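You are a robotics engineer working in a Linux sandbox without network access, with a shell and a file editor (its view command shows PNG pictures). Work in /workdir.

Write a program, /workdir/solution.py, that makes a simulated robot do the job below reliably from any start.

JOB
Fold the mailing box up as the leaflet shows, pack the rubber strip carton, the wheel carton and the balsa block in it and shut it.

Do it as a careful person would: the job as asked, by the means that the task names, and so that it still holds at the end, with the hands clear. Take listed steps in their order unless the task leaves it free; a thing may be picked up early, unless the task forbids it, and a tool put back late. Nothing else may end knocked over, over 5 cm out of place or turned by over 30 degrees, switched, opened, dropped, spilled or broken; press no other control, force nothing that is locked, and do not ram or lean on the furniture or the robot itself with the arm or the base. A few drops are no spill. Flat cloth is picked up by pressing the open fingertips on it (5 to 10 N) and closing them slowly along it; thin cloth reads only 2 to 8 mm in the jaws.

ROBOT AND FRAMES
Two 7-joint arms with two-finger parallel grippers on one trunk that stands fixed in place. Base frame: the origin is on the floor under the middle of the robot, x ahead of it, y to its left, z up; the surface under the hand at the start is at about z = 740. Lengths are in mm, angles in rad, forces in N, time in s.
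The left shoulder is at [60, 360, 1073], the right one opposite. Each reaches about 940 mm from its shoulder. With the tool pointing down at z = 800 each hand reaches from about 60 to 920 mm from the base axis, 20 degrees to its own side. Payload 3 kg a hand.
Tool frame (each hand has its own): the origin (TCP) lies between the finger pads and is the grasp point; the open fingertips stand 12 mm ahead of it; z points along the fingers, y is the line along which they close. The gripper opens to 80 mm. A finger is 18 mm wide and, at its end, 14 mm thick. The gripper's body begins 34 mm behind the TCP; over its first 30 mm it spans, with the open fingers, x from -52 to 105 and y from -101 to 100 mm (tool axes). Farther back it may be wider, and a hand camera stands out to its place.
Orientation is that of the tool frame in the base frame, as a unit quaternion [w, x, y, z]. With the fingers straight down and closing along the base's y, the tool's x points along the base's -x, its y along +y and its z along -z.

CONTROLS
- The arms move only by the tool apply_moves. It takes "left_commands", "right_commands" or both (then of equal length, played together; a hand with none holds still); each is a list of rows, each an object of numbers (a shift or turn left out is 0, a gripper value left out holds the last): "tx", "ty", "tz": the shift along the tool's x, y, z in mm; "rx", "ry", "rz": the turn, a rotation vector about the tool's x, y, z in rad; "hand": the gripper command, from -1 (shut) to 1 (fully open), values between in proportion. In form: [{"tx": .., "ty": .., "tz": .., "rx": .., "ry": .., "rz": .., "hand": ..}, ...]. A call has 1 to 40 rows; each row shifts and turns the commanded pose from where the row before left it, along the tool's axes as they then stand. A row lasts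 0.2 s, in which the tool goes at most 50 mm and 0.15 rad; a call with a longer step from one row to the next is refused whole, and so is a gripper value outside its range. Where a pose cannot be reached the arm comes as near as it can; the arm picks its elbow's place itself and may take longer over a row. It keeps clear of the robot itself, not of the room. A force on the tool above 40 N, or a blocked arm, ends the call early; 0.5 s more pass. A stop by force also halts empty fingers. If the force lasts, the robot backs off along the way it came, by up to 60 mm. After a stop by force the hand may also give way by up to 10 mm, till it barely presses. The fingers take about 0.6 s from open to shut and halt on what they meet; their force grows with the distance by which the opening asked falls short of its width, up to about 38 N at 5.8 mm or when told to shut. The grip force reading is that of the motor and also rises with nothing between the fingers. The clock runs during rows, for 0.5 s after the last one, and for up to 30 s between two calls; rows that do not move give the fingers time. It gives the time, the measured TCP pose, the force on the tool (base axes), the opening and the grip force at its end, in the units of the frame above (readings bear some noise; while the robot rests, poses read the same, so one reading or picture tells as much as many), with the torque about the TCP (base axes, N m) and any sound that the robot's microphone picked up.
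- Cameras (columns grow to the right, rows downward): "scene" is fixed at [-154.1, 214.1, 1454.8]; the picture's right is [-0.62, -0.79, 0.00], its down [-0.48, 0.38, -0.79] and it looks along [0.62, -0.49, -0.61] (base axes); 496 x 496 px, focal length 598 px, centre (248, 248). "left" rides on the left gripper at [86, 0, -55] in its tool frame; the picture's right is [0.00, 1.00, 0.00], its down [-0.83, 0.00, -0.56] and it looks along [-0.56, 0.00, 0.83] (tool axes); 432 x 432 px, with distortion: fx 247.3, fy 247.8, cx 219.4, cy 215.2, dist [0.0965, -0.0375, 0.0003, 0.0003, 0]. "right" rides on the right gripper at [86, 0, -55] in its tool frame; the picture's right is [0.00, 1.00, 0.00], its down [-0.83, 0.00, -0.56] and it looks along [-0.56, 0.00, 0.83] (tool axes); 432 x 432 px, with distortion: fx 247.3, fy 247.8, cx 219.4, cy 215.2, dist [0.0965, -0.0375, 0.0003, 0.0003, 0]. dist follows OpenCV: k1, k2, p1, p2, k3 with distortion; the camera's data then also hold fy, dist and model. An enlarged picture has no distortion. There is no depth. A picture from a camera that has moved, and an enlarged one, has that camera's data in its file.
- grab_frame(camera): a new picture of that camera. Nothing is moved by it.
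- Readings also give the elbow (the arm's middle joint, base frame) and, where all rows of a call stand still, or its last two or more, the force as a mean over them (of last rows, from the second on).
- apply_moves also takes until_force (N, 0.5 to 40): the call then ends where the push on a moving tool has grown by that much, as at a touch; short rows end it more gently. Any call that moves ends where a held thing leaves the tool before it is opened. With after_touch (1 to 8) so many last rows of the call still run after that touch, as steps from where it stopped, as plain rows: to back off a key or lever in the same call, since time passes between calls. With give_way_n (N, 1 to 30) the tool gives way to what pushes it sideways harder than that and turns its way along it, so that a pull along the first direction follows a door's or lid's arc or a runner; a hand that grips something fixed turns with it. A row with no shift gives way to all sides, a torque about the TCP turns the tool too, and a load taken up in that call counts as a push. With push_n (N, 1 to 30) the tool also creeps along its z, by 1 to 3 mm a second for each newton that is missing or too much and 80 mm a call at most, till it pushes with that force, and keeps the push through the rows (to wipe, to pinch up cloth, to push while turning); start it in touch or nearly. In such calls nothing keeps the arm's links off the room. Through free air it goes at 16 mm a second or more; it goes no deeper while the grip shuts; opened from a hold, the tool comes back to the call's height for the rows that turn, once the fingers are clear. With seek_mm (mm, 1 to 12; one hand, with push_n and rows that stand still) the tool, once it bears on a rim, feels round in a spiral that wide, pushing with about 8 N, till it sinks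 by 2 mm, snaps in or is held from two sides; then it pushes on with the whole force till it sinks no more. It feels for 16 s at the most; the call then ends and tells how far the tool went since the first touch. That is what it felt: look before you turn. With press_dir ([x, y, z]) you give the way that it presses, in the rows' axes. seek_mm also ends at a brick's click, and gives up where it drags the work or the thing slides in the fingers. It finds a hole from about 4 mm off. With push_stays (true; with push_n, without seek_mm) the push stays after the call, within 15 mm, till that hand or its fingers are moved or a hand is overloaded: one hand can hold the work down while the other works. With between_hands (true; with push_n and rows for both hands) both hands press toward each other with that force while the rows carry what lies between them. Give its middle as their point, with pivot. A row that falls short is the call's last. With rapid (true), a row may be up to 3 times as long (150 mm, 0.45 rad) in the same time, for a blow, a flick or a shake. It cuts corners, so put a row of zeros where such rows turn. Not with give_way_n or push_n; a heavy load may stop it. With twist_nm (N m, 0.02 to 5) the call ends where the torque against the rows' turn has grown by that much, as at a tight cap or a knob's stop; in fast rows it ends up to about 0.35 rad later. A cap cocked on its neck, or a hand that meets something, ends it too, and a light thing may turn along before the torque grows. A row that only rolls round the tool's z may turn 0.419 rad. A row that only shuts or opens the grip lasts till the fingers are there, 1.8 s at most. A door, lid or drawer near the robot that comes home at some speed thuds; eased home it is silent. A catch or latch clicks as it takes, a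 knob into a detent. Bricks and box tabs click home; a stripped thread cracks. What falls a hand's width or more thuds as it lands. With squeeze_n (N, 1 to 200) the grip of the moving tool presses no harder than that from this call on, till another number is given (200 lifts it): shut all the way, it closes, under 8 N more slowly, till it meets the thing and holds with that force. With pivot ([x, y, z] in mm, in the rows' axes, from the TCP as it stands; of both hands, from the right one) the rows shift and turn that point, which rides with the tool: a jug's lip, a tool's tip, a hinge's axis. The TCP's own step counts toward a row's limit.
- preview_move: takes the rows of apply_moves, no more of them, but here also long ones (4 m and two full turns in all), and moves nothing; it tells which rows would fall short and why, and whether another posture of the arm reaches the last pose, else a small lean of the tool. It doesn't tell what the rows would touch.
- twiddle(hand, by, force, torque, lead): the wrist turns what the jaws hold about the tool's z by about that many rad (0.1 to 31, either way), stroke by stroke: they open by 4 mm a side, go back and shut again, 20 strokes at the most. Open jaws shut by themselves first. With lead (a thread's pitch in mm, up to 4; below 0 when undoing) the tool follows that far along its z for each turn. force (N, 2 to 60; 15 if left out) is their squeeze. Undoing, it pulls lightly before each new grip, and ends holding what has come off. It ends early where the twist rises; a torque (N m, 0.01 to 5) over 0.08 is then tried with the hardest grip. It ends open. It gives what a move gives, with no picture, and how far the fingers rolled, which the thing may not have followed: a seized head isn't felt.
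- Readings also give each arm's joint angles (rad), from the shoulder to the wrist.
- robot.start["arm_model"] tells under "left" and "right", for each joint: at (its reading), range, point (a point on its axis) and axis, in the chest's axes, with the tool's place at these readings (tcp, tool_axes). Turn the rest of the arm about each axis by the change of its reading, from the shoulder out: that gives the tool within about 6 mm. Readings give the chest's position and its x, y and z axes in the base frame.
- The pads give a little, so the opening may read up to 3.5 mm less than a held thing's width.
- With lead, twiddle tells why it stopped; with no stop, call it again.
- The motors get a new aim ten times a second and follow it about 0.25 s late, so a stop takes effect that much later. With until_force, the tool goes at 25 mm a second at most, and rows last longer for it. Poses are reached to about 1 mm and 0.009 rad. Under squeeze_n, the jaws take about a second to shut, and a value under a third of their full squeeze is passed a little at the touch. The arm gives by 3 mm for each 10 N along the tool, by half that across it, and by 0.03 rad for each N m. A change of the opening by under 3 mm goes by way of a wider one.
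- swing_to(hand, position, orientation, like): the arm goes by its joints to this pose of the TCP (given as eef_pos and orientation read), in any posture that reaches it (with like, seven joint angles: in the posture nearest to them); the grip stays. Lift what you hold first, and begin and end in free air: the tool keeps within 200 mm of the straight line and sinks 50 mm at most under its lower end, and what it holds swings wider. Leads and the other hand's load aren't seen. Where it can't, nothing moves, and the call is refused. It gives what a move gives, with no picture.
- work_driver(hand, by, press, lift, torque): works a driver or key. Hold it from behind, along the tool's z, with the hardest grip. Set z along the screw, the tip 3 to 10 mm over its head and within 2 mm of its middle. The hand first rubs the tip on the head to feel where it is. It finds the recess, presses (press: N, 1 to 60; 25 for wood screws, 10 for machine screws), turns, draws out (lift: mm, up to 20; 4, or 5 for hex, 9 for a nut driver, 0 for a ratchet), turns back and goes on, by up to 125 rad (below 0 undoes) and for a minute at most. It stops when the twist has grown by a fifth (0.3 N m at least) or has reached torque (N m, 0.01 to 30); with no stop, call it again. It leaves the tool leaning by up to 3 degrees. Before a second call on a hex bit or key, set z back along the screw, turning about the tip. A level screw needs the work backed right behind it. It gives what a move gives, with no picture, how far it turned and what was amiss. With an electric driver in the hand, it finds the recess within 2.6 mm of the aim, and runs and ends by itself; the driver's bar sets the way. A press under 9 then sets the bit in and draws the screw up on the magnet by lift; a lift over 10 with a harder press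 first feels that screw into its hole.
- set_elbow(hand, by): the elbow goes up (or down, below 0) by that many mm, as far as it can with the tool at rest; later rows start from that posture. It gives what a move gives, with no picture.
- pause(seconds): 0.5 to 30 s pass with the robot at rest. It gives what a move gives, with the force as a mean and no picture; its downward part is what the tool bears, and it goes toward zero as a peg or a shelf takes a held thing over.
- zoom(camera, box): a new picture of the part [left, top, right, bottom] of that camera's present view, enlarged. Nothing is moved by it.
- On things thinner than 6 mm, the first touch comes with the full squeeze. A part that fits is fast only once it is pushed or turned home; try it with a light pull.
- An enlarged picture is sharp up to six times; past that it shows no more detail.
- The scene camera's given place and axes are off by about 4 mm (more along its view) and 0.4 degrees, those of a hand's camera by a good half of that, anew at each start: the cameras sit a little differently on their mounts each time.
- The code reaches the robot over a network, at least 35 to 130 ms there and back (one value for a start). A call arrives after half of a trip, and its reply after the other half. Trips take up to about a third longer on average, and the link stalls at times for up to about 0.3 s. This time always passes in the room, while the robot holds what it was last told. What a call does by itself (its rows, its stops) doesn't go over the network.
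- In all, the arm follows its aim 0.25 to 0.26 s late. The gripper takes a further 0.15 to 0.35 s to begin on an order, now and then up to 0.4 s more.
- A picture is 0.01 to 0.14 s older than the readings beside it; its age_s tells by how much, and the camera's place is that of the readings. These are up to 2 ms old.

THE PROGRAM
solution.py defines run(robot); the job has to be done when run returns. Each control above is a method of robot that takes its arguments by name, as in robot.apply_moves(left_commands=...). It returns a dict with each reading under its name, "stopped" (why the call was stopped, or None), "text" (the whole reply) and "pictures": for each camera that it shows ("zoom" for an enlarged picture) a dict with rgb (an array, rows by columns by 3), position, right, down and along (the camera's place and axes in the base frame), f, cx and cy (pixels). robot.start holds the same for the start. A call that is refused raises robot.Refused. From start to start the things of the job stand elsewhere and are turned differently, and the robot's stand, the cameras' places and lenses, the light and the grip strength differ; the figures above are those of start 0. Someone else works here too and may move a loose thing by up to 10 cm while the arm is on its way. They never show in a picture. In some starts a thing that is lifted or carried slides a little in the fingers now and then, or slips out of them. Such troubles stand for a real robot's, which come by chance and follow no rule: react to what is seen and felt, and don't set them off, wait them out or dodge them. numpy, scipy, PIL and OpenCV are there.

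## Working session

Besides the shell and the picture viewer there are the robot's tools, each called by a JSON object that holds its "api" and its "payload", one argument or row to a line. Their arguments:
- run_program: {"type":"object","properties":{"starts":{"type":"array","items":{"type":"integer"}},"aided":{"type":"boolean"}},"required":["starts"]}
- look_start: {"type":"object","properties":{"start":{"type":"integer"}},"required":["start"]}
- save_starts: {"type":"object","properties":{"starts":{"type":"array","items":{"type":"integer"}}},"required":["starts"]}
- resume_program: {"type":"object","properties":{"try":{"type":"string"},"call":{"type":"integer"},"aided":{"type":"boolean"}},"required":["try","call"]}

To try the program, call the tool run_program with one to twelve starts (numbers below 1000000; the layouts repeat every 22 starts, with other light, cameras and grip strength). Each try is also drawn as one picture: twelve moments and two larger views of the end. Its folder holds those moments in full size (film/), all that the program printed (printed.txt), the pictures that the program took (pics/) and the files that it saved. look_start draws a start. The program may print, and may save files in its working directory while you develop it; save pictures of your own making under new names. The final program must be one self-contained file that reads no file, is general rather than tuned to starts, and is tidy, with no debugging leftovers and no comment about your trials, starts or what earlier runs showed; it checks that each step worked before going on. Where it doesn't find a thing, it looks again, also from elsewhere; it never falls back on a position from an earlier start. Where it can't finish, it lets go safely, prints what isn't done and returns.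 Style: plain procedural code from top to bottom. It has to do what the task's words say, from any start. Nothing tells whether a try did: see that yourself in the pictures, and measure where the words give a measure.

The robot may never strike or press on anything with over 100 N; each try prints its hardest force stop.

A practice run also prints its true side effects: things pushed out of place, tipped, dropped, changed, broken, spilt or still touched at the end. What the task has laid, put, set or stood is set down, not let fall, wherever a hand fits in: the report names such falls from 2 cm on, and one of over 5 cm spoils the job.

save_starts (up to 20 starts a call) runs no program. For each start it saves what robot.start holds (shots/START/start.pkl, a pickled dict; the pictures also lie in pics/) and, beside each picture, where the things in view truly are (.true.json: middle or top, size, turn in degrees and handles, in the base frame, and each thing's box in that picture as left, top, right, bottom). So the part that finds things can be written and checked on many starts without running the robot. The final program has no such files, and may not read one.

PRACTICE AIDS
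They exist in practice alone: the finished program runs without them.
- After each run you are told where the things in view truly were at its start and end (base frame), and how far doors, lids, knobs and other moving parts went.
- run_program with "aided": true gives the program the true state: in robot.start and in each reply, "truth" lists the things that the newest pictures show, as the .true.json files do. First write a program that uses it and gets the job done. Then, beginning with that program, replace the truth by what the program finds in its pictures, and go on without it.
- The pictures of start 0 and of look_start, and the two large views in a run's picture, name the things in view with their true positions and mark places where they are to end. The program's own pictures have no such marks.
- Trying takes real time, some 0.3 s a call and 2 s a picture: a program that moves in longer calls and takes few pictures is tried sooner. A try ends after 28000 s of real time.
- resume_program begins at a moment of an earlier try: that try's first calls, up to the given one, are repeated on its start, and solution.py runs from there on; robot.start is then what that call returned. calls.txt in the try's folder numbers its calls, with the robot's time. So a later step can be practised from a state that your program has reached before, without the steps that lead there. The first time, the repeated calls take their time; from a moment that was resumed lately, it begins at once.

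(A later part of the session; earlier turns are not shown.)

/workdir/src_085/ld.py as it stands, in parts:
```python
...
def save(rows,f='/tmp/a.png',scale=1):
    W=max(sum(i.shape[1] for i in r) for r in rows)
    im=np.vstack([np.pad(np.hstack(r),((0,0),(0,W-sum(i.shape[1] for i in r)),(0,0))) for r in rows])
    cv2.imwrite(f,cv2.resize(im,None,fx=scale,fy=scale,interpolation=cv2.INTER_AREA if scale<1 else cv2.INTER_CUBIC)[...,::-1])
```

View /workdir/sheet_085_0.png

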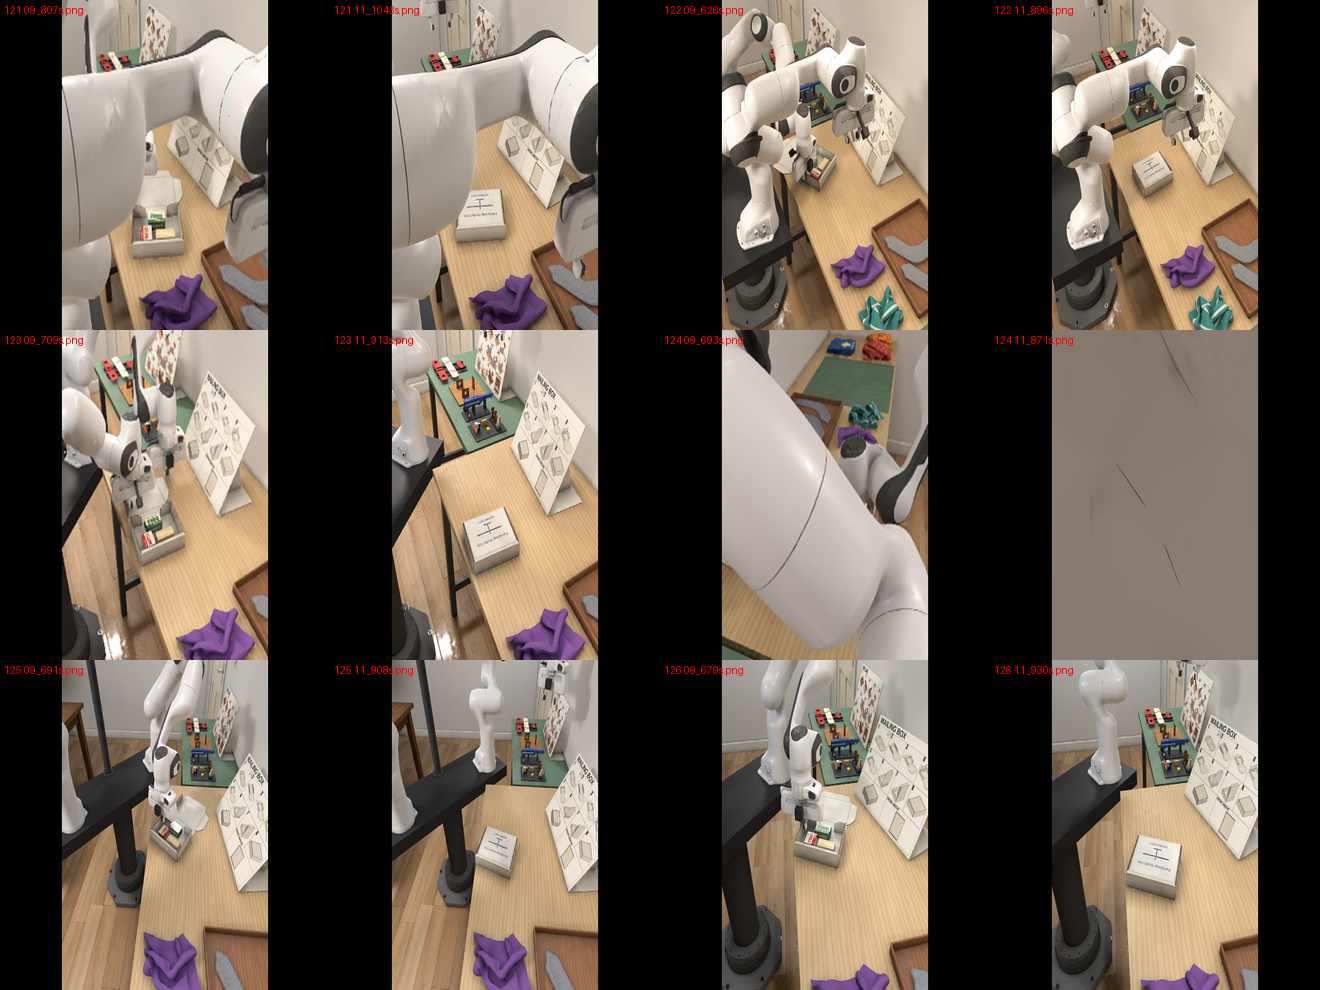

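View /workdir/sheet_085_1.png

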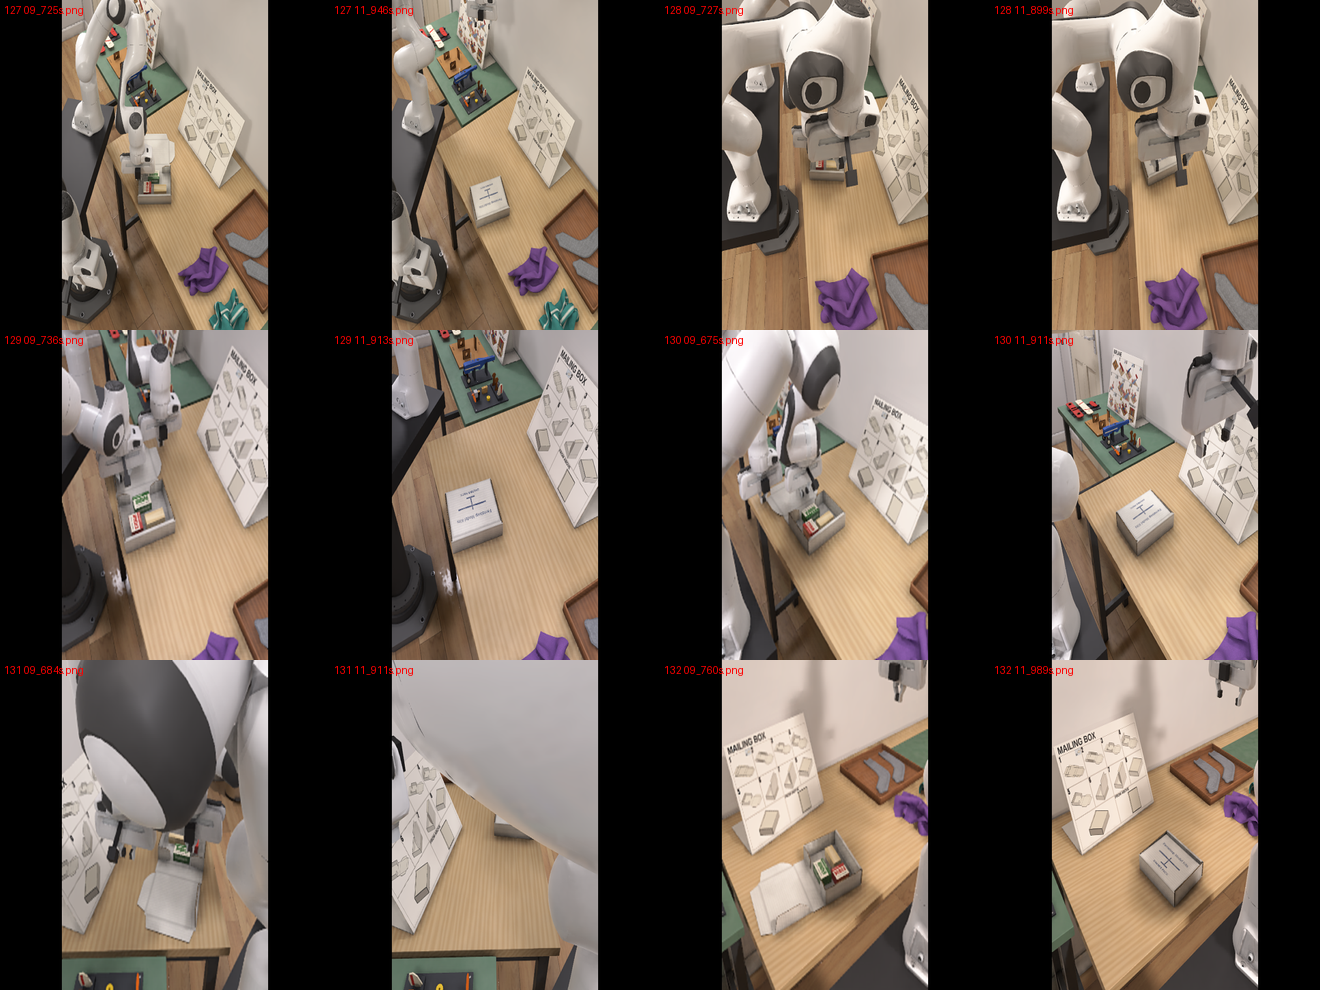

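```bash
cd /workdir; cat > sheet2.py <<'EOF'
import sys, glob, os
from PIL import Image, ImageDraw
W = 220
dirs = sys.argv[2:]
sheet = Image.new('RGB', (W*7, W*2*len(dirs)))
for i, d in enumerate(dirs):
    pics = [p for p in sorted(glob.glob(f'runs/{d}/pics/*.png')) if 'scene' not in p][-14:]
    for j, f in enumerate(pics):
        im = Image.open(f).convert('RGB').resize((W, W), Image.LANCZOS)
        ImageDraw.Draw(im).text((4, 4), d[-3:] + ' ' + os.path.basename(f), fill=(255, 0, 0))
        sheet.paste(im, ((j % 7) * W, (2 * i + j // 7) * W))
sheet.save(sys.argv[1])
EOF
python3 sheet2.py sheet_085_hand.png 085_start124 085_start128 085_start131; for d in runs/085_start*; do echo $d; cat $d/printed.txt | cut -c1-150; done
```

```text
runs/085_start121
pack the balsa block: the fingers met something beside the balsa block
The box is packed and shut.
runs/085_start122
roll in the front wall: the box is not where it was
The box is packed and shut.
runs/085_start123
fold in the right back ear: the box is not where it was
The box is packed and shut.
runs/085_start124
The box is packed and shut.
runs/085_start125
The box is packed and shut.
runs/085_start126
fold in the right front ear: the box is not where it was
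The box is packed and shut.
runs/085_start127
The box is packed and shut.
runs/085_start128
The box is packed and shut.
runs/085_start129
fold in the right back ear: the left hand fell short
The box is packed and shut.
runs/085_start130
The box is packed and shut.
runs/085_start131
The box is packed and shut.
runs/085_start132
fold up the left side: the left hand did not get through: stopped in row 5 (right hand): the force on the tool passed its limit at 40 N (the readings 
fold up the left side: the left hand did not get through: stopped in row 2 (right hand): the force on the tool passed its limit at 40 N (the readings 
crease the left wing: the left hand did not get through: stopped in row 2 (left hand): the force on the tool passed its limit at 40 N (the readings ar
The box is packed and shut.
```

View /workdir/sheet_085_hand.png

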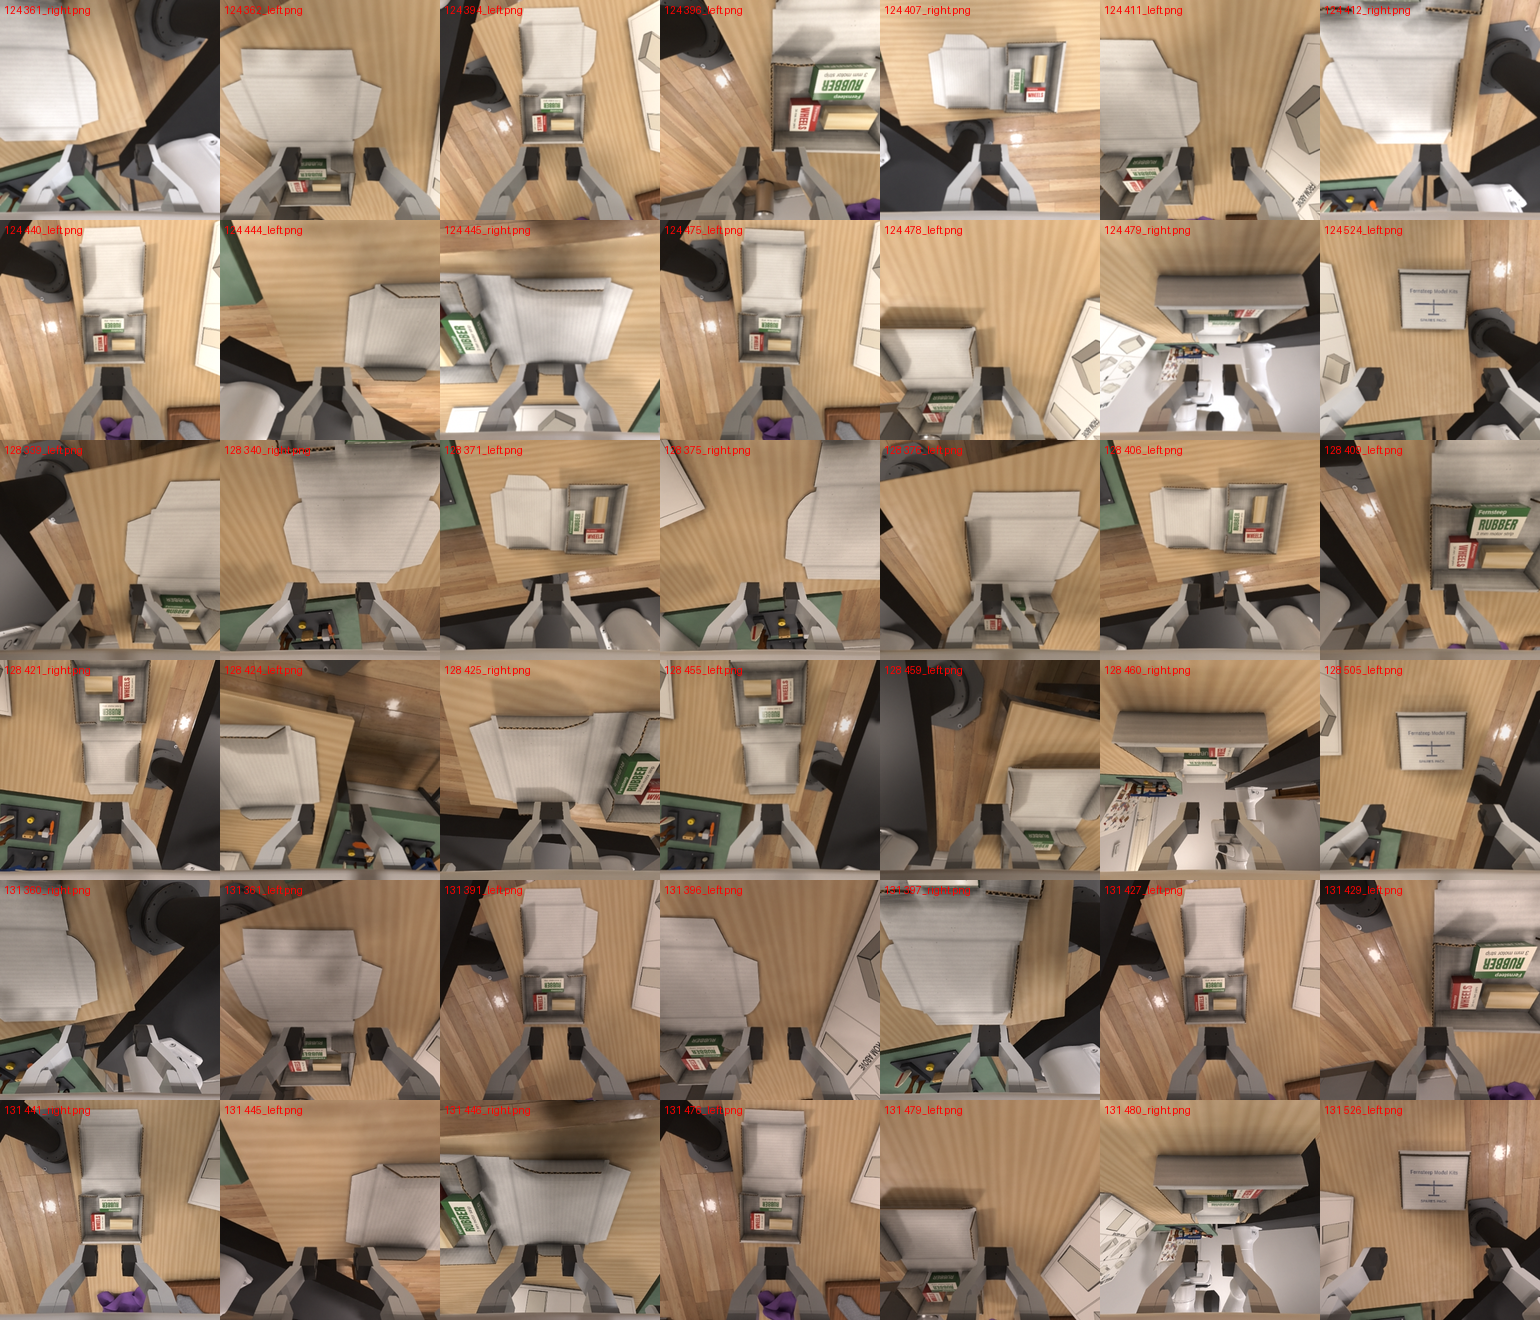

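{"api": "run_program", "payload": {
  "starts": [133,134,135,136,137,138,139,140,141,142]
}}

```text
start 133: the program ran to its end; ended at 916 s after 506 calls; force stops 0; side effects: none; picture: runs/086_start133/film.png
truly, at the start (base frame, mm): mailing box middle [621.0, 83.0, 741.0], turned 15.0 degrees; rubber strip carton middle [818.0, -62.0, 754.0], turned 15.0 degrees; mailing box inside top [620.0, 85.0, 743.0], turned 15.0 degrees; wheel carton middle [897.0, -212.0, 753.0], turned -26.0 degrees; balsa block middle [766.0, -232.0, 752.0], turned 70.0 degrees; mailing box back wall middle [594.0, 182.0, 741.0], turned to -0.0 degrees (shut 90.0, open 0.0); mailing box left back ear middle [479.0, 149.0, 741.0], turned to 0.0 degrees (shut 90.0, open 0.0); mailing box left side middle [506.0, 52.0, 741.0], turned to 0.0 degrees (shut 90.0, open 0.0); mailing box left lid wing middle [462.0, 248.0, 741.0], turned to 0.0 degrees (shut 90.0, open 0.0); mailing box lid middle [568.0, 275.0, 741.0], turned to 0.0 degrees (shut 90.0, open 0.0); mailing box right back ear middle [708.0, 213.0, 741.0], turned to 0.0 degrees (shut 90.0, open 0.0); mailing box front wall middle [648.0, -15.0, 741.0], turned to -0.0 degrees (shut 90.0, open 0.0); mailing box right side middle [736.0, 115.0, 741.0], turned to 0.0 degrees (shut 90.0, open 0.0); mailing box left front ear middle [534.0, -49.0, 741.0], turned to -0.0 degrees (shut 90.0, open 0.0); mailing box right lid wing middle [672.0, 306.0, 741.0], turned to 0.0 degrees (shut 90.0, open 0.0); mailing box lid flap middle [543.0, 363.0, 741.0], turned to 0.0 degrees (shut 90.0, open 0.0)
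truly, at the end (base frame, mm): mailing box middle [607.0, -15.0, 741.0], turned 28.0 degrees; mailing box inside top [606.0, -13.0, 743.0], turned 28.0 degrees; fuselage middle [349.0, 632.0, 797.0], turned -45.0 degrees; wing strut middle [460.0, 582.0, 775.0], turned -45.0 degrees; wing strut middle [486.0, 556.0, 775.0], turned -45.0 degrees; tail fin middle [515.0, 535.0, 770.0], turned -45.0 degrees; wing pylon middle [422.0, 532.0, 756.0], turned -45.0 degrees; propeller unit middle [397.0, 467.0, 771.0], turned -45.0 degrees; thumb nut middle [462.0, 493.0, 751.0], turned 135.0 degrees
truly, parts that move: mailing box back wall turns from 90 (shut) to 0 (open) degrees: -0 at the start, -0.1 to 87.4 on the way, 87.4 at the end; mailing box left back ear turns from 90 (shut) to 0 (open) degrees: 0 at the start, -14.4 to 160.7 on the way, 89.4 at the end; mailing box left side turns from 90 (shut) to 0 (open) degrees: 0 at the start, 0 to 141.4 on the way, 89.7 at the end; mailing box left lid wing turns from 90 (shut) to 0 (open) degrees: 0 at the start, 0 to 163.2 on the way, 96.5 at the end; mailing box lid turns from 90 (shut) to 0 (open) degrees: 0 at the start, -0.2 to 95.2 on the way, 95.2 at the end; mailing box right back ear turns from 90 (shut) to 0 (open) degrees: 0 at the start, -3.2 to 157.5 on the way, 89.4 at the end; mailing box front wall turns from 90 (shut) to 0 (open) degrees: -0 at the start, -0.1 to 90.6 on the way, 89.4 at the end; mailing box right side turns from 90 (shut) to 0 (open) degrees: 0 at the start, 0 to 136 on the way, 89.8 at the end
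pack the balsa block: the right hand did not get through: stopped in row 14 (right hand): the held thing left the tool; the commanded pose is now the measured one
The box is packed and shut.

start 134: the program ran to its end; ended at 863 s after 465 calls; force stops 0; side effects: none; picture: runs/086_start134/film.png
truly, at the start (base frame, mm): mailing box middle [524.0, 206.0, 741.0], turned 15.0 degrees; rubber strip carton middle [699.0, -30.0, 754.0], turned 109.0 degrees; mailing box inside top [523.0, 208.0, 743.0], turned 15.0 degrees; wheel carton middle [518.0, -177.0, 753.0], turned -87.0 degrees; balsa block middle [470.0, -57.0, 752.0], turned -93.0 degrees; polishing cloth middle [493.0, -311.0, 754.0], its own corners [[381.0, -238.0, 755.0], [408.0, -325.0, 741.0], [607.0, -332.0, 741.0], [552.0, -223.0, 741.0]], 38% lying open; mailing box right lid wing middle [579.0, 429.0, 741.0], turned to 0.0 degrees (shut 90.0, open 0.0); mailing box lid middle [474.0, 398.0, 741.0], turned to 0.0 degrees (shut 90.0, open 0.0); mailing box right back ear middle [613.0, 334.0, 741.0], turned to 0.0 degrees (shut 90.0, open 0.0); mailing box back wall middle [498.0, 305.0, 741.0], turned to -0.0 degrees (shut 90.0, open 0.0); mailing box lid flap middle [451.0, 487.0, 741.0], turned to 0.0 degrees (shut 90.0, open 0.0); mailing box right side middle [639.0, 236.0, 741.0], turned to 0.0 degrees (shut 90.0, open 0.0); mailing box left lid wing middle [367.0, 374.0, 741.0], turned to 0.0 degrees (shut 90.0, open 0.0); mailing box left back ear middle [383.0, 275.0, 741.0], turned to 0.0 degrees (shut 90.0, open 0.0); grey sock middle [795.0, -366.0, 749.0], its own corners (two of the hem, then the upper outer ends) [[688.0, -267.0, 750.0], [757.0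, -420.0, 750.0], [932.0, -431.0, 750.0], [932.0, -374.0, 752.0]], the middle of its top edge [772.0, -349.0, 746.0], 100% lying open; mailing box left side middle [408.0, 177.0, 741.0], turned to 0.0 degrees (shut 90.0, open 0.0)
truly, at the end (base frame, mm): mailing box inside top [477.0, 4.0, 743.0], turned -2.0 degrees; dust cover middle [487.0, -512.0, 760.0], its own corners [[569.0, -440.0, 743.0], [596.0, -522.0, 741.0], [381.0, -551.0, 743.0], [507.0, -434.0, 741.0]], 25% lying open; propeller unit middle [661.0, 650.0, 771.0], turned -90.0 degrees
truly, parts that move: mailing box right lid wing turns from 90 (shut) to 0 (open) degrees: 0 at the start, 0 to 163.7 on the way, 96.8 at the end; mailing box lid turns from 90 (shut) to 0 (open) degrees: 0 at the start, -0.2 to 94.6 on the way, 94.6 at the end; mailing box right back ear turns from 90 (shut) to 0 (open) degrees: 0 at the start, -12.5 to 159.3 on the way, 89.4 at the end; mailing box back wall turns from 90 (shut) to 0 (open) degrees: -0 at the start, -0.5 to 87.4 on the way, 87.3 at the end; mailing box lid flap turns from 90 (shut) to 0 (open) degrees: 0 at the start, 0 to 106.1 on the way, 85.1 at the end; mailing box right side turns from 90 (shut) to 0 (open) degrees: 0 at the start, 0 to 140.4 on the way, 89.5 at the end; mailing box left lid wing turns from 90 (shut) to 0 (open) degrees: 0 at the start, 0 to 167 on the way, 98.8 at the end; mailing box left back ear turns from 90 (shut) to 0 (open) degrees: 0 at the start, -14.2 to 160.4 on the way, 89.4 at the end
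The box is packed and shut.

start 135: the program ran to its end; ended at 930 s after 481 calls; force stops 0; side effects: none; picture: runs/086_start135/film.png
truly, at the start (base frame, mm): mailing box middle [547.0, 98.0, 741.0], turned 34.0 degrees; rubber strip carton middle [710.0, -109.0, 754.0], turned 88.0 degrees; mailing box inside top [546.0, 100.0, 743.0], turned 34.0 degrees; wheel carton middle [553.0, -148.0, 753.0], turned -106.0 degrees; balsa block middle [417.0, -87.0, 752.0], turned -142.0 degrees; polishing cloth middle [493.0, -311.0, 754.0], its own corners [[382.0, -238.0, 755.0], [408.0, -325.0, 741.0], [608.0, -332.0, 741.0], [552.0, -223.0, 741.0]], 38% lying open; mailing box back wall middle [489.0, 182.0, 741.0], turned to -0.0 degrees (shut 90.0, open 0.0); mailing box right back ear middle [588.0, 249.0, 741.0], turned to 0.0 degrees (shut 90.0, open 0.0); mailing box lid middle [435.0, 262.0, 741.0], turned to -0.0 degrees (shut 90.0, open 0.0); mailing box left front ear middle [508.0, -55.0, 741.0], turned to -0.0 degrees (shut 90.0, open 0.0); mailing box right lid wing middle [523.0, 326.0, 741.0], turned to 0.0 degrees (shut 90.0, open 0.0); mailing box inner wall middle [633.0, -28.0, 741.0], turned to 0.0 degrees (shut 90.0, open 0.0); mailing box wall top middle [619.0, -7.0, 741.0], turned to -0.0 degrees (shut 90.0, open 0.0); mailing box right side middle [645.0, 166.0, 741.0], turned to 0.0 degrees (shut 90.0, open 0.0); grey sock middle [795.0, -366.0, 749.0], its own corners (two of the hem, then the upper outer ends) [[688.0, -267.0, 750.0], [757.0, -420.0, 750.0], [932.0, -431.0, 750.0], [932.0, -374.0, 752.0]], the middle of its top edge [772.0, -348.0, 746.0], 100% lying open; mailing box left back ear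 middle [392.0, 115.0, 741.0], turned to 0.0 degrees (shut 90.0, open 0.0)
truly, at the end (base frame, mm): mailing box middle [479.0, 22.0, 741.0], turned -11.0 degrees; mailing box inside top [479.0, 24.0, 743.0], turned -11.0 degrees; dust cover middle [487.0, -512.0, 760.0], its own corners [[569.0, -440.0, 743.0], [596.0, -522.0, 741.0], [381.0, -551.0, 743.0], [507.0, -434.0, 741.0]], 25% lying open; propeller unit middle [661.0, 650.0, 771.0], turned -90.0 degrees
truly, parts that move: mailing box back wall turns from 90 (shut) to 0 (open) degrees: -0 at the start, -0.5 to 87.4 on the way, 87.4 at the end; mailing box right back ear turns from 90 (shut) to 0 (open) degrees: 0 at the start, -14.1 to 159.5 on the way, 89.4 at the end; mailing box lid turns from 90 (shut) to 0 (open) degrees: -0 at the start, -0.2 to 95.2 on the way, 95.1 at the end; mailing box left front ear turns from 90 (shut) to 0 (open) degrees: -0 at the start, -14 to 152.3 on the way, 89.6 at the end; mailing box right lid wing turns from 90 (shut) to 0 (open) degrees: 0 at the start, 0 to 164.8 on the way, 97.4 at the end; mailing box inner wall turns from 90 (shut) to 0 (open) degrees: 0 at the start, -1.5 to 108.8 on the way, 98 at the end; mailing box wall top turns from 90 (shut) to 0 (open) degrees: -0 at the start, -0 to 98.1 on the way, 81 at the end; mailing box right side turns from 90 (shut) to 0 (open) degrees: 0 at the start, 0 to 141.2 on the way, 89.6 at the end
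pack the rubber strip carton: the fingers met something beside the rubber strip carton
The box is packed and shut.

start 136: the program ran to its end; ended at 224 s after 127 calls; force stops 0; side effects: spares pack is still touched; picture: runs/086_start136/film.png
truly, at the start (base frame, mm): mailing box middle [387.0, -299.0, 741.0], turned 9.0 degrees; rubber strip carton middle [518.0, -603.0, 754.0], turned 160.0 degrees; mailing box inside top [386.0, -297.0, 743.0], turned 9.0 degrees; wheel carton middle [345.0, -527.0, 753.0], turned -77.0 degrees; balsa block middle [335.0, -656.0, 752.0], turned 127.0 degrees; mailing box wall top middle [406.0, -425.0, 741.0], turned to -0.0 degrees (shut 90.0, open 0.0); mailing box front wall middle [402.0, -400.0, 741.0], turned to -0.0 degrees (shut 90.0, open 0.0); mailing box inner wall middle [410.0, -450.0, 741.0], turned to 0.0 degrees (shut 90.0, open 0.0); mailing box left front ear middle [285.0, -420.0, 741.0], turned to -0.0 degrees (shut 90.0, open 0.0); mailing box right front ear middle [520.0, -384.0, 741.0], turned to -0.0 degrees (shut 90.0, open 0.0); mailing box left side middle [269.0, -317.0, 741.0], turned to 0.0 degrees (shut 90.0, open 0.0); mailing box right side middle [504.0, -281.0, 741.0], turned to 0.0 degrees (shut 90.0, open 0.0); mailing box right lid wing middle [464.0, -83.0, 741.0], turned to 0.0 degrees (shut 90.0, open 0.0); propeller unit middle [561.0, 150.0, 771.0], turned -90.0 degrees; mailing box back wall middle [371.0, -198.0, 741.0], turned to -0.0 degrees (shut 90.0, open 0.0); mailing box lid flap middle [342.0, -12.0, 741.0], turned to 0.0 degrees (shut 90.0, open 0.0)
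truly, at the end (base frame, mm): mailing box middle [427.0, -299.0, 741.0], turned -3.0 degrees; rubber strip carton middle [518.0, -603.0, 754.0], turned 160.0 degrees; wheel carton middle [345.0, -527.0, 753.0], turned -77.0 degrees; balsa block middle [335.0, -656.0, 752.0], turned 127.0 degrees; mailing box right front ear middle [521.0, -409.0, 764.0], turned to -0.5 degrees (shut 90.0, open 0.0); mailing box right side middle [527.0, -305.0, 764.0], turned to 81.8 degrees (shut 90.0, open 0.0); mailing box front wall middle [421.0, -401.0, 742.0], turned to 0.1 degrees (shut 90.0, open 0.0); mailing box wall top middle [419.0, -427.0, 742.0], turned to 0.0 degrees (shut 90.0, open 0.0); mailing box inner wall middle [418.0, -452.0, 742.0], turned to -0.0 degrees (shut 90.0, open 0.0); mailing box left back ear middle [314.0, -191.0, 744.0], turned to 0.1 degrees (shut 90.0, open 0.0); mailing box left side middle [308.0, -292.0, 744.0], turned to 6.4 degrees (shut 90.0, open 0.0); mailing box back wall middle [433.0, -198.0, 741.0], turned to 0.0 degrees (shut 90.0, open 0.0); mailing box left front ear middle [302.0, -396.0, 744.0], turned to 0.1 degrees (shut 90.0, open 0.0); mailing box left lid wing middle [330.0, -92.0, 742.0], turned to 0.1 degrees (shut 90.0, open 0.0); mailing box lid middle [439.0, -101.0, 742.0], turned to -0.0 degrees (shut 90.0, open 0.0); mailing box lid flap middle [444.0, -10.0, 742.0], turned to 0.0 degrees (shut 90.0, open 0.0)
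truly, parts that move: mailing box wall top turns from 90 (shut) to 0 (open) degrees: -0 at the start, -0 to -0 on the way, 0 at the end; mailing box front wall turns from 90 (shut) to 0 (open) degrees: -0 at the start, -0 to 0.1 on the way, 0.1 at the end; mailing box inner wall turns from 90 (shut) to 0 (open) degrees: 0 at the start, 0 to 0 on the way, -0 at the end; mailing box left front ear turns from 90 (shut) to 0 (open) degrees: -0 at the start, -0 to 0.1 on the way, 0.1 at the end; mailing box right front ear turns from 90 (shut) to 0 (open) degrees: -0 at the start, -7.8 to -0 on the way, -0.5 at the end; mailing box left side turns from 90 (shut) to 0 (open) degrees: 0 at the start, 0 to 16 on the way, 6.4 at the end; mailing box right side turns from 90 (shut) to 0 (open) degrees: 0 at the start, 0 to 138.2 on the way, 81.8 at the end; mailing box right lid wing turns from 90 (shut) to 0 (open) degrees: 0 at the start, 0 to 0 on the way, 0 at the end
fold up the left side: the right hand has no way up
fold up the left side: the right hand has no way up
fold up the left side: the right hand has no way up
fold up the left side: the right hand has no way up
fold up the left side: the right hand has no way up
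fold up the left side: the right hand has no way up
fold up the left side: the right hand has no way up
fold up the left side: the right hand has no way up
fold up the left side: the right hand has no way up
fold up the left side: the right hand has no way up
withdraw the hands: the right hand has no way up
Not done: fold up the left side, fold in the left front ear, fold in the right front ear, fold in the left back ear, fold in the right back ear, roll in the front wall, pack the rubber strip carton, pack the wheel carton, pack the balsa block, crease the left wing, crease the right wing, crease the flap, shut the lid

start 137: the program ran to its end; ended at 900 s after 467 calls; force stops 0; side effects: none; picture: runs/086_start137/film.png
truly, at the start (base frame, mm): mailing box middle [510.0, 197.0, 741.0], turned -17.0 degrees; rubber strip carton middle [663.0, -158.0, 754.0], turned 25.0 degrees; mailing box inside top [510.0, 198.0, 743.0], turned -17.0 degrees; wheel carton middle [496.0, -127.0, 753.0], turned -176.0 degrees; balsa block middle [625.0, -51.0, 752.0], turned 170.0 degrees; mailing box left back ear middle [425.0, 328.0, 741.0], turned to 0.0 degrees (shut 90.0, open 0.0); mailing box left side middle [395.0, 231.0, 741.0], turned to 0.0 degrees (shut 90.0, open 0.0); mailing box back wall middle [539.0, 294.0, 741.0], turned to -0.0 degrees (shut 90.0, open 0.0); mailing box left lid wing middle [463.0, 421.0, 741.0], turned to 0.0 degrees (shut 90.0, open 0.0); mailing box lid middle [567.0, 386.0, 741.0], turned to 0.0 degrees (shut 90.0, open 0.0); mailing box left front ear middle [366.0, 131.0, 741.0], turned to -0.0 degrees (shut 90.0, open 0.0); mailing box front wall middle [480.0, 99.0, 741.0], turned to -0.0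 degrees (shut 90.0, open 0.0); mailing box right back ear middle [653.0, 259.0, 741.0], turned to 0.0 degrees (shut 90.0, open 0.0); mailing box wall top middle [473.0, 74.0, 741.0], turned to -0.0 degrees (shut 90.0, open 0.0); mailing box right side middle [624.0, 162.0, 741.0], turned to 0.0 degrees (shut 90.0, open 0.0); mailing box inner wall middle [465.0, 50.0, 741.0], turned to 0.0 degrees (shut 90.0, open 0.0)
truly, at the end (base frame, mm): mailing box middle [462.0, 9.0, 741.0], turned -11.0 degrees; mailing box inside top [463.0, 10.0, 743.0], turned -11.0 degrees; dust cover middle [487.0, -512.0, 760.0], its own corners [[569.0, -440.0, 743.0], [596.0, -522.0, 741.0], [381.0, -551.0, 743.0], [507.0, -434.0, 741.0]], 25% lying open; propeller unit middle [661.0, 650.0, 771.0], turned -90.0 degrees
truly, parts that move: mailing box left back ear turns from 90 (shut) to 0 (open) degrees: 0 at the start, -13.4 to 160.5 on the way, 89.4 at the end; mailing box left side turns from 90 (shut) to 0 (open) degrees: 0 at the start, 0 to 140.9 on the way, 89.7 at the end; mailing box back wall turns from 90 (shut) to 0 (open) degrees: -0 at the start, -0.2 to 87.4 on the way, 87.4 at the end; mailing box left lid wing turns from 90 (shut) to 0 (open) degrees: 0 at the start, 0 to 166.6 on the way, 94.8 at the end; mailing box lid turns from 90 (shut) to 0 (open) degrees: 0 at the start, -0.2 to 95.2 on the way, 95.2 at the end; mailing box left front ear turns from 90 (shut) to 0 (open) degrees: -0 at the start, -13.5 to 149.8 on the way, 89.6 at the end; mailing box front wall turns from 90 (shut) to 0 (open) degrees: -0 at the start, -0.1 to 90.6 on the way, 89.4 at the end; mailing box right back ear turns from 90 (shut) to 0 (open) degrees: 0 at the start,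 -14.2 to 159.1 on the way, 89.6 at the end
The box is packed and shut.

start 138: the program ran to its end; ended at 953 s after 500 calls; force stops 0; side effects: none; picture: runs/086_start138/film.png
truly, at the start (base frame, mm): mailing box middle [459.0, -314.0, 741.0], turned 6.0 degrees; rubber strip carton middle [416.0, -618.0, 754.0], turned -166.0 degrees; mailing box inside top [459.0, -312.0, 743.0], turned 6.0 degrees; wheel carton middle [324.0, -628.0, 753.0], turned -174.0 degrees; balsa block middle [573.0, -593.0, 752.0], turned 42.0 degrees; mailing box lid flap middle [429.0, -25.0, 741.0], turned to 0.0 degrees (shut 90.0, open 0.0); mailing box lid middle [438.0, -117.0, 741.0], turned to 0.0 degrees (shut 90.0, open 0.0); mailing box right lid wing middle [547.0, -102.0, 741.0], turned to 0.0 degrees (shut 90.0, open 0.0); propeller unit middle [561.0, 100.0, 771.0], turned -90.0 degrees; mailing box back wall middle [449.0, -212.0, 741.0], turned to 0.0 degrees (shut 90.0, open 0.0); mailing box right back ear middle [567.0, -200.0, 741.0], turned to 0.0 degrees (shut 90.0, open 0.0); mailing box left lid wing middle [329.0, -125.0, 741.0], turned to 0.0 degrees (shut 90.0, open 0.0); mailing box inner wall middle [476.0, -466.0, 741.0], turned to 0.0 degrees (shut 90.0, open 0.0); mailing box wall top middle [473.0, -441.0, 741.0], turned to 0.0 degrees (shut 90.0, open 0.0); mailing box left front ear middle [352.0, -430.0, 741.0], turned to -0.0 degrees (shut 90.0, open 0.0); mailing box front wall middle [470.0, -415.0, 741.0], turned to -0.0 degrees (shut 90.0, open 0.0)
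truly, at the end (base frame, mm): mailing box inside top [384.0, -322.0, 743.0], turned 20.0 degrees; mailing box wall top middle [411.0, -395.0, 787.0], turned to 81.3 degrees (shut 90.0, open 0.0); mailing box front wall middle [412.0, -398.0, 764.0], turned to 89.4 degrees (shut 90.0, open 0.0); mailing box inner wall middle [409.0, -391.0, 765.0], turned to 97.7 degrees (shut 90.0, open 0.0); mailing box lid flap middle [408.0, -387.0, 763.0], turned to 85.0 degrees (shut 90.0, open 0.0); mailing box lid middle [382.0, -317.0, 784.0], turned to 94.6 degrees (shut 90.0, open 0.0)
truly, parts that move: mailing box lid flap turns from 90 (shut) to 0 (open) degrees: 0 at the start, 0 to 107.5 on the way, 85 at the end; mailing box lid turns from 90 (shut) to 0 (open) degrees: 0 at the start, -0.2 to 94.6 on the way, 94.6 at the end; mailing box right lid wing turns from 90 (shut) to 0 (open) degrees: 0 at the start, 0 to 167.7 on the way, 99.3 at the end; mailing box back wall turns from 90 (shut) to 0 (open) degrees: 0 at the start, -0.1 to 87.5 on the way, 87.3 at the end; mailing box right back ear turns from 90 (shut) to 0 (open) degrees: 0 at the start, -14.1 to 158.3 on the way, 89.4 at the end; mailing box left lid wing turns from 90 (shut) to 0 (open) degrees: 0 at the start, 0 to 164.7 on the way, 97.4 at the end; mailing box inner wall turns from 90 (shut) to 0 (open) degrees: 0 at the start, -1.5 to 109.5 on the way, 97.7 at the end; mailing box wall top turns from 90 (shut) to 0 (open) degrees: 0 at the start, 0 to 98.4 on the way, 81.3 at the end
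pack the wheel carton: the wheel carton is not between the fingers
The box is packed and shut.

start 139: the program ran to its end; ended at 812 s after 435 calls; force stops 0; side effects: none; picture: runs/086_start139/film.png
truly, at the start (base frame, mm): mailing box middle [571.0, 80.0, 741.0], turned 27.0 degrees; rubber strip carton middle [788.0, 122.0, 754.0], turned -59.0 degrees; mailing box inside top [570.0, 81.0, 743.0], turned 27.0 degrees; wheel carton middle [846.0, -42.0, 753.0], turned 134.0 degrees; balsa block middle [753.0, -106.0, 752.0], turned 84.0 degrees; mailing box lid middle [480.0, 256.0, 741.0], turned to 0.0 degrees (shut 90.0, open 0.0); mailing box back wall middle [525.0, 170.0, 741.0], turned to -0.0 degrees (shut 90.0, open 0.0); mailing box right lid wing middle [576.0, 309.0, 741.0], turned to 0.0 degrees (shut 90.0, open 0.0); mailing box right back ear middle [630.0, 224.0, 741.0], turned to 0.0 degrees (shut 90.0, open 0.0); mailing box lid flap middle [438.0, 338.0, 741.0], turned to 0.0 degrees (shut 90.0, open 0.0); mailing box left lid wing middle [382.0, 209.0, 741.0], turned to 0.0 degrees (shut 90.0, open 0.0); mailing box left front ear middle [513.0, -67.0, 741.0], turned to -0.0 degrees (shut 90.0, open 0.0); mailing box left back ear middle [419.0, 115.0, 741.0], turned to 0.0 degrees (shut 90.0, open 0.0); mailing box right side middle [677.0, 135.0, 741.0], turned to 0.0 degrees (shut 90.0, open 0.0); mailing box inner wall middle [641.0, -56.0, 741.0], turned to 0.0 degrees (shut 90.0, open 0.0); mailing box wall top middle [630.0, -33.0, 741.0], turned to -0.0 degrees (shut 90.0, open 0.0)
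truly, at the end (base frame, mm): mailing box inside top [608.0, -13.0, 743.0], turned 30.0 degrees; wing strut middle [415.0, 627.0, 775.0], turned -45.0 degrees; tail fin middle [444.0, 605.0, 770.0], turned -45.0 degrees; wing strut middle [390.0, 653.0, 775.0], turned -45.0 degrees; thumb nut middle [391.0, 564.0, 751.0], turned 135.0 degrees; propeller unit middle [326.0, 538.0, 771.0], turned -45.0 degrees; wing pylon middle [351.0, 603.0, 756.0], turned -45.0 degrees; fuselage middle [278.0, 703.0, 797.0], turned -45.0 degrees
truly, parts that move: mailing box lid turns from 90 (shut) to 0 (open) degrees: 0 at the start, -0.2 to 94.6 on the way, 94.6 at the end; mailing box back wall turns from 90 (shut) to 0 (open) degrees: -0 at the start, -0.1 to 87.3 on the way, 87.3 at the end; mailing box right lid wing turns from 90 (shut) to 0 (open) degrees: 0 at the start, 0 to 165.2 on the way, 97.7 at the end; mailing box right back ear turns from 90 (shut) to 0 (open) degrees: 0 at the start, -12 to 159.1 on the way, 89.4 at the end; mailing box lid flap turns from 90 (shut) to 0 (open) degrees: 0 at the start, 0 to 100.1 on the way, 85 at the end; mailing box left lid wing turns from 90 (shut) to 0 (open) degrees: 0 at the start, 0 to 163.2 on the way, 96.2 at the end; mailing box left front ear turns from 90 (shut) to 0 (open) degrees: -0 at the start, -22.5 to 151 on the way, 89.6 at the end; mailing box left back ear turns from 90 (shut) to 0 (open) degrees: 0 at the start, -22.5 to 160.1 on the way, 89.4 at the end
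The box is packed and shut.

start 140: the program ran to its end; ended at 846 s after 444 calls; force stops 0; side effects: none; picture: runs/086_start140/film.png
truly, at the start (base frame, mm): mailing box middle [570.0, 191.0, 741.0], turned 15.0 degrees; rubber strip carton middle [450.0, -222.0, 754.0], turned 86.0 degrees; mailing box inside top [570.0, 193.0, 743.0], turned 15.0 degrees; wheel carton middle [640.0, -182.0, 753.0], turned -121.0 degrees; balsa block middle [498.0, -122.0, 752.0], turned -174.0 degrees; mailing box right side middle [686.0, 221.0, 741.0], turned to 0.0 degrees (shut 90.0, open 0.0); mailing box right back ear middle [660.0, 319.0, 741.0], turned to 0.0 degrees (shut 90.0, open 0.0); mailing box back wall middle [545.0, 290.0, 741.0], turned to -0.0 degrees (shut 90.0, open 0.0); mailing box right front ear middle [712.0, 120.0, 741.0], turned to -0.0 degrees (shut 90.0, open 0.0); mailing box front wall middle [596.0, 93.0, 741.0], turned to -0.0 degrees (shut 90.0, open 0.0); polishing cloth middle [543.0, -361.0, 754.0], its own corners [[431.0, -288.0, 755.0], [458.0, -375.0, 741.0], [657.0, -382.0, 741.0], [602.0, -273.0, 741.0]], 38% lying open; mailing box wall top middle [603.0, 68.0, 741.0], turned to -0.0 degrees (shut 90.0, open 0.0); mailing box inner wall middle [609.0, 43.0, 741.0], turned to 0.0 degrees (shut 90.0, open 0.0); mailing box left side middle [455.0, 161.0, 741.0], turned to 0.0 degrees (shut 90.0, open 0.0); mailing box right lid wing middle [626.0, 413.0, 741.0], turned to 0.0 degrees (shut 90.0, open 0.0); mailing box lid middle [521.0, 383.0, 741.0], turned to 0.0 degrees (shut 90.0, open 0.0)
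truly, at the end (base frame, mm): mailing box inside top [506.0, -59.0, 743.0], turned 0.0 degrees; dust cover middle [537.0, -562.0, 760.0], its own corners [[619.0, -490.0, 743.0], [646.0, -572.0, 741.0], [431.0, -601.0, 743.0], [557.0, -484.0, 741.0]], 25% lying open; propeller unit middle [711.0, 600.0, 771.0], turned -90.0 degrees; polishing cloth middle [543.0, -361.0, 754.0], its own corners [[431.0, -288.0, 755.0], [458.0, -375.0, 741.0], [657.0, -382.0, 741.0], [602.0, -273.0, 741.0]], 38% lying open
truly, parts that move: mailing box right side turns from 90 (shut) to 0 (open) degrees: 0 at the start, 0 to 140.1 on the way, 89.8 at the end; mailing box right back ear turns from 90 (shut) to 0 (open) degrees: 0 at the start, -11.9 to 159.7 on the way, 89.4 at the end; mailing box back wall turns from 90 (shut) to 0 (open) degrees: -0 at the start, -0.1 to 87.4 on the way, 87.4 at the end; mailing box right front ear turns from 90 (shut) to 0 (open) degrees: -0 at the start, -11.9 to 148.7 on the way, 89.6 at the end; mailing box front wall turns from 90 (shut) to 0 (open) degrees: -0 at the start, -0 to 90.6 on the way, 89.4 at the end; mailing box wall top turns from 90 (shut) to 0 (open) degrees: -0 at the start, -0 to 97.9 on the way, 80.7 at the end; mailing box inner wall turns from 90 (shut) to 0 (open) degrees: 0 at the start, -1.6 to 109.4 on the way, 98.3 at the end; mailing box left side turns from 90 (shut) to 0 (open) degrees: 0 at the start, 0 to 141.1 on the way, 89.6 at the end
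The box is packed and shut.

start 141: the program ran to its end; ended at 820 s after 437 calls; force stops 0; side effects: none; picture: runs/086_start141/film.png
truly, at the start (base frame, mm): mailing box middle [555.0, 170.0, 741.0], turned -6.0 degrees; rubber strip carton middle [435.0, -98.0, 754.0], turned -69.0 degrees; mailing box inside top [555.0, 172.0, 743.0], turned -6.0 degrees; wheel carton middle [573.0, -171.0, 753.0], turned 136.0 degrees; balsa block middle [555.0, -82.0, 752.0], turned 163.0 degrees; mailing box left back ear middle [446.0, 283.0, 741.0], turned to 0.0 degrees (shut 90.0, open 0.0); mailing box back wall middle [565.0, 271.0, 741.0], turned to -0.0 degrees (shut 90.0, open 0.0); mailing box left side middle [436.0, 182.0, 741.0], turned to 0.0 degrees (shut 90.0, open 0.0); mailing box left lid wing middle [466.0, 381.0, 741.0], turned to 0.0 degrees (shut 90.0, open 0.0); mailing box lid middle [574.0, 367.0, 741.0], turned to 0.0 degrees (shut 90.0, open 0.0); mailing box right back ear middle [683.0, 259.0, 741.0], turned to 0.0 degrees (shut 90.0, open 0.0); mailing box left front ear middle [426.0, 78.0, 741.0], turned to -0.0 degrees (shut 90.0, open 0.0); mailing box front wall middle [544.0, 69.0, 741.0], turned to -0.0 degrees (shut 90.0, open 0.0); mailing box right side middle [673.0, 158.0, 741.0], turned to 0.0 degrees (shut 90.0, open 0.0); mailing box right lid wing middle [683.0, 359.0, 741.0], turned to 0.0 degrees (shut 90.0, open 0.0); mailing box lid flap middle [583.0, 459.0, 741.0], turned to 0.0 degrees (shut 90.0, open 0.0)
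truly, at the end (base frame, mm): mailing box middle [422.0, -30.0, 741.0], turned -10.0 degrees; mailing box inside top [422.0, -29.0, 743.0], turned -10.0 degrees; dust cover middle [437.0, -562.0, 760.0], its own corners [[519.0, -490.0, 743.0], [546.0, -572.0, 741.0], [331.0, -601.0, 743.0], [457.0, -484.0, 741.0]], 25% lying open; propeller unit middle [611.0, 600.0, 771.0], turned -90.0 degrees; fuselage middle [693.0, 750.0, 797.0], turned -90.0 degrees; wing pylon middle [675.0, 628.0, 756.0], turned -90.0 degrees; thumb nut middle [675.0, 572.0, 751.0], turned 90.0 degrees; polishing cloth middle [443.0, -361.0, 754.0], its own corners [[332.0, -288.0, 755.0], [358.0, -375.0, 741.0], [558.0, -382.0, 741.0], [502.0, -273.0, 741.0]], 38% lying open
truly, parts that move: mailing box left back ear turns from 90 (shut) to 0 (open) degrees: 0 at the start, -17.8 to 161 on the way, 89.6 at the end; mailing box back wall turns from 90 (shut) to 0 (open) degrees: -0 at the start, -0.1 to 87.4 on the way, 87.3 at the end; mailing box left side turns from 90 (shut) to 0 (open) degrees: 0 at the start, 0 to 142.4 on the way, 89.5 at the end; mailing box left lid wing turns from 90 (shut) to 0 (open) degrees: 0 at the start, 0 to 165.3 on the way, 97.5 at the end; mailing box lid turns from 90 (shut) to 0 (open) degrees: 0 at the start, -0.2 to 94.6 on the way, 94.6 at the end; mailing box right back ear turns from 90 (shut) to 0 (open) degrees: 0 at the start, -12.9 to 160 on the way, 89.4 at the end; mailing box left front ear turns from 90 (shut) to 0 (open) degrees: -0 at the start, -17.8 to 149.5 on the way, 89.6 at the end; mailing box front wall turns from 90 (shut) to 0 (open) degrees: -0 at the start, -0.1 to 90.7 on the way, 89.4 at the end
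The box is packed and shut.

start 142: the program ran to its end; ended at 840 s after 433 calls; force stops 0; side effects: none; picture: runs/086_start142/film.png
truly, at the start (base frame, mm): mailing box middle [545.0, -247.0, 741.0], turned 6.0 degrees; rubber strip carton middle [636.0, -514.0, 754.0], turned -114.0 degrees; mailing box inside top [545.0, -245.0, 743.0], turned 6.0 degrees; wheel carton middle [530.0, -509.0, 753.0], turned 99.0 degrees; balsa block middle [429.0, -513.0, 752.0], turned -158.0 degrees; mailing box lid middle [525.0, -49.0, 741.0], turned to 0.0 degrees (shut 90.0, open 0.0); mailing box left lid wing middle [417.0, -57.0, 741.0], turned to 0.0 degrees (shut 90.0, open 0.0); mailing box back wall middle [535.0, -145.0, 741.0], turned to -0.0 degrees (shut 90.0, open 0.0); mailing box left back ear middle [417.0, -158.0, 741.0], turned to 0.0 degrees (shut 90.0, open 0.0); mailing box lid flap middle [516.0, 42.0, 741.0], turned to 0.0 degrees (shut 90.0, open 0.0); mailing box right lid wing middle [634.0, -36.0, 741.0], turned to 0.0 degrees (shut 90.0, open 0.0); mailing box right back ear middle [653.0, -134.0, 741.0], turned to 0.0 degrees (shut 90.0, open 0.0); mailing box left side middle [426.0, -258.0, 741.0], turned to 0.0 degrees (shut 90.0, open 0.0); mailing box right side middle [664.0, -235.0, 741.0], turned to 0.0 degrees (shut 90.0, open 0.0); propeller unit middle [611.0, 200.0, 771.0], turned -90.0 degrees; mailing box front wall middle [555.0, -348.0, 741.0], turned to -0.0 degrees (shut 90.0, open 0.0)
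truly, at the end (base frame, mm): mailing box middle [438.0, -272.0, 741.0], turned -8.0 degrees; mailing box inside top [439.0, -270.0, 743.0], turned -8.0 degrees; polishing cloth middle [443.0, -761.0, 754.0], its own corners [[332.0, -688.0, 755.0], [358.0, -775.0, 741.0], [558.0, -782.0, 741.0], [502.0, -673.0, 741.0]], 38% lying open; mailing box wall top middle [428.0, -347.0, 787.0], turned to 81.0 degrees (shut 90.0, open 0.0); mailing box front wall middle [428.0, -350.0, 764.0], turned to 89.4 degrees (shut 90.0, open 0.0); mailing box inner wall middle [429.0, -343.0, 765.0], turned to 98.0 degrees (shut 90.0, open 0.0); mailing box lid flap middle [429.0, -339.0, 762.0], turned to 84.5 degrees (shut 90.0, open 0.0)
truly, parts that move: mailing box lid turns from 90 (shut) to 0 (open) degrees: 0 at the start, -0.3 to 95.1 on the way, 95.1 at the end; mailing box left lid wing turns from 90 (shut) to 0 (open) degrees: 0 at the start, 0 to 166.8 on the way, 98.9 at the end; mailing box back wall turns from 90 (shut) to 0 (open) degrees: -0 at the start, -0.2 to 87.9 on the way, 87.4 at the end; mailing box left back ear turns from 90 (shut) to 0 (open) degrees: 0 at the start, -13.6 to 159 on the way, 89.4 at the end; mailing box lid flap turns from 90 (shut) to 0 (open) degrees: 0 at the start, 0 to 108.3 on the way, 84.5 at the end; mailing box right lid wing turns from 90 (shut) to 0 (open) degrees: 0 at the start, 0 to 164.3 on the way, 97 at the end; mailing box right back ear turns from 90 (shut) to 0 (open) degrees: 0 at the start, -12 to 162.2 on the way, 89.7 at the end; mailing box left side turns from 90 (shut) to 0 (open) degrees: 0 at the start, 0 to 141 on the way, 89.6 at the end
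The box is packed and shut.
```

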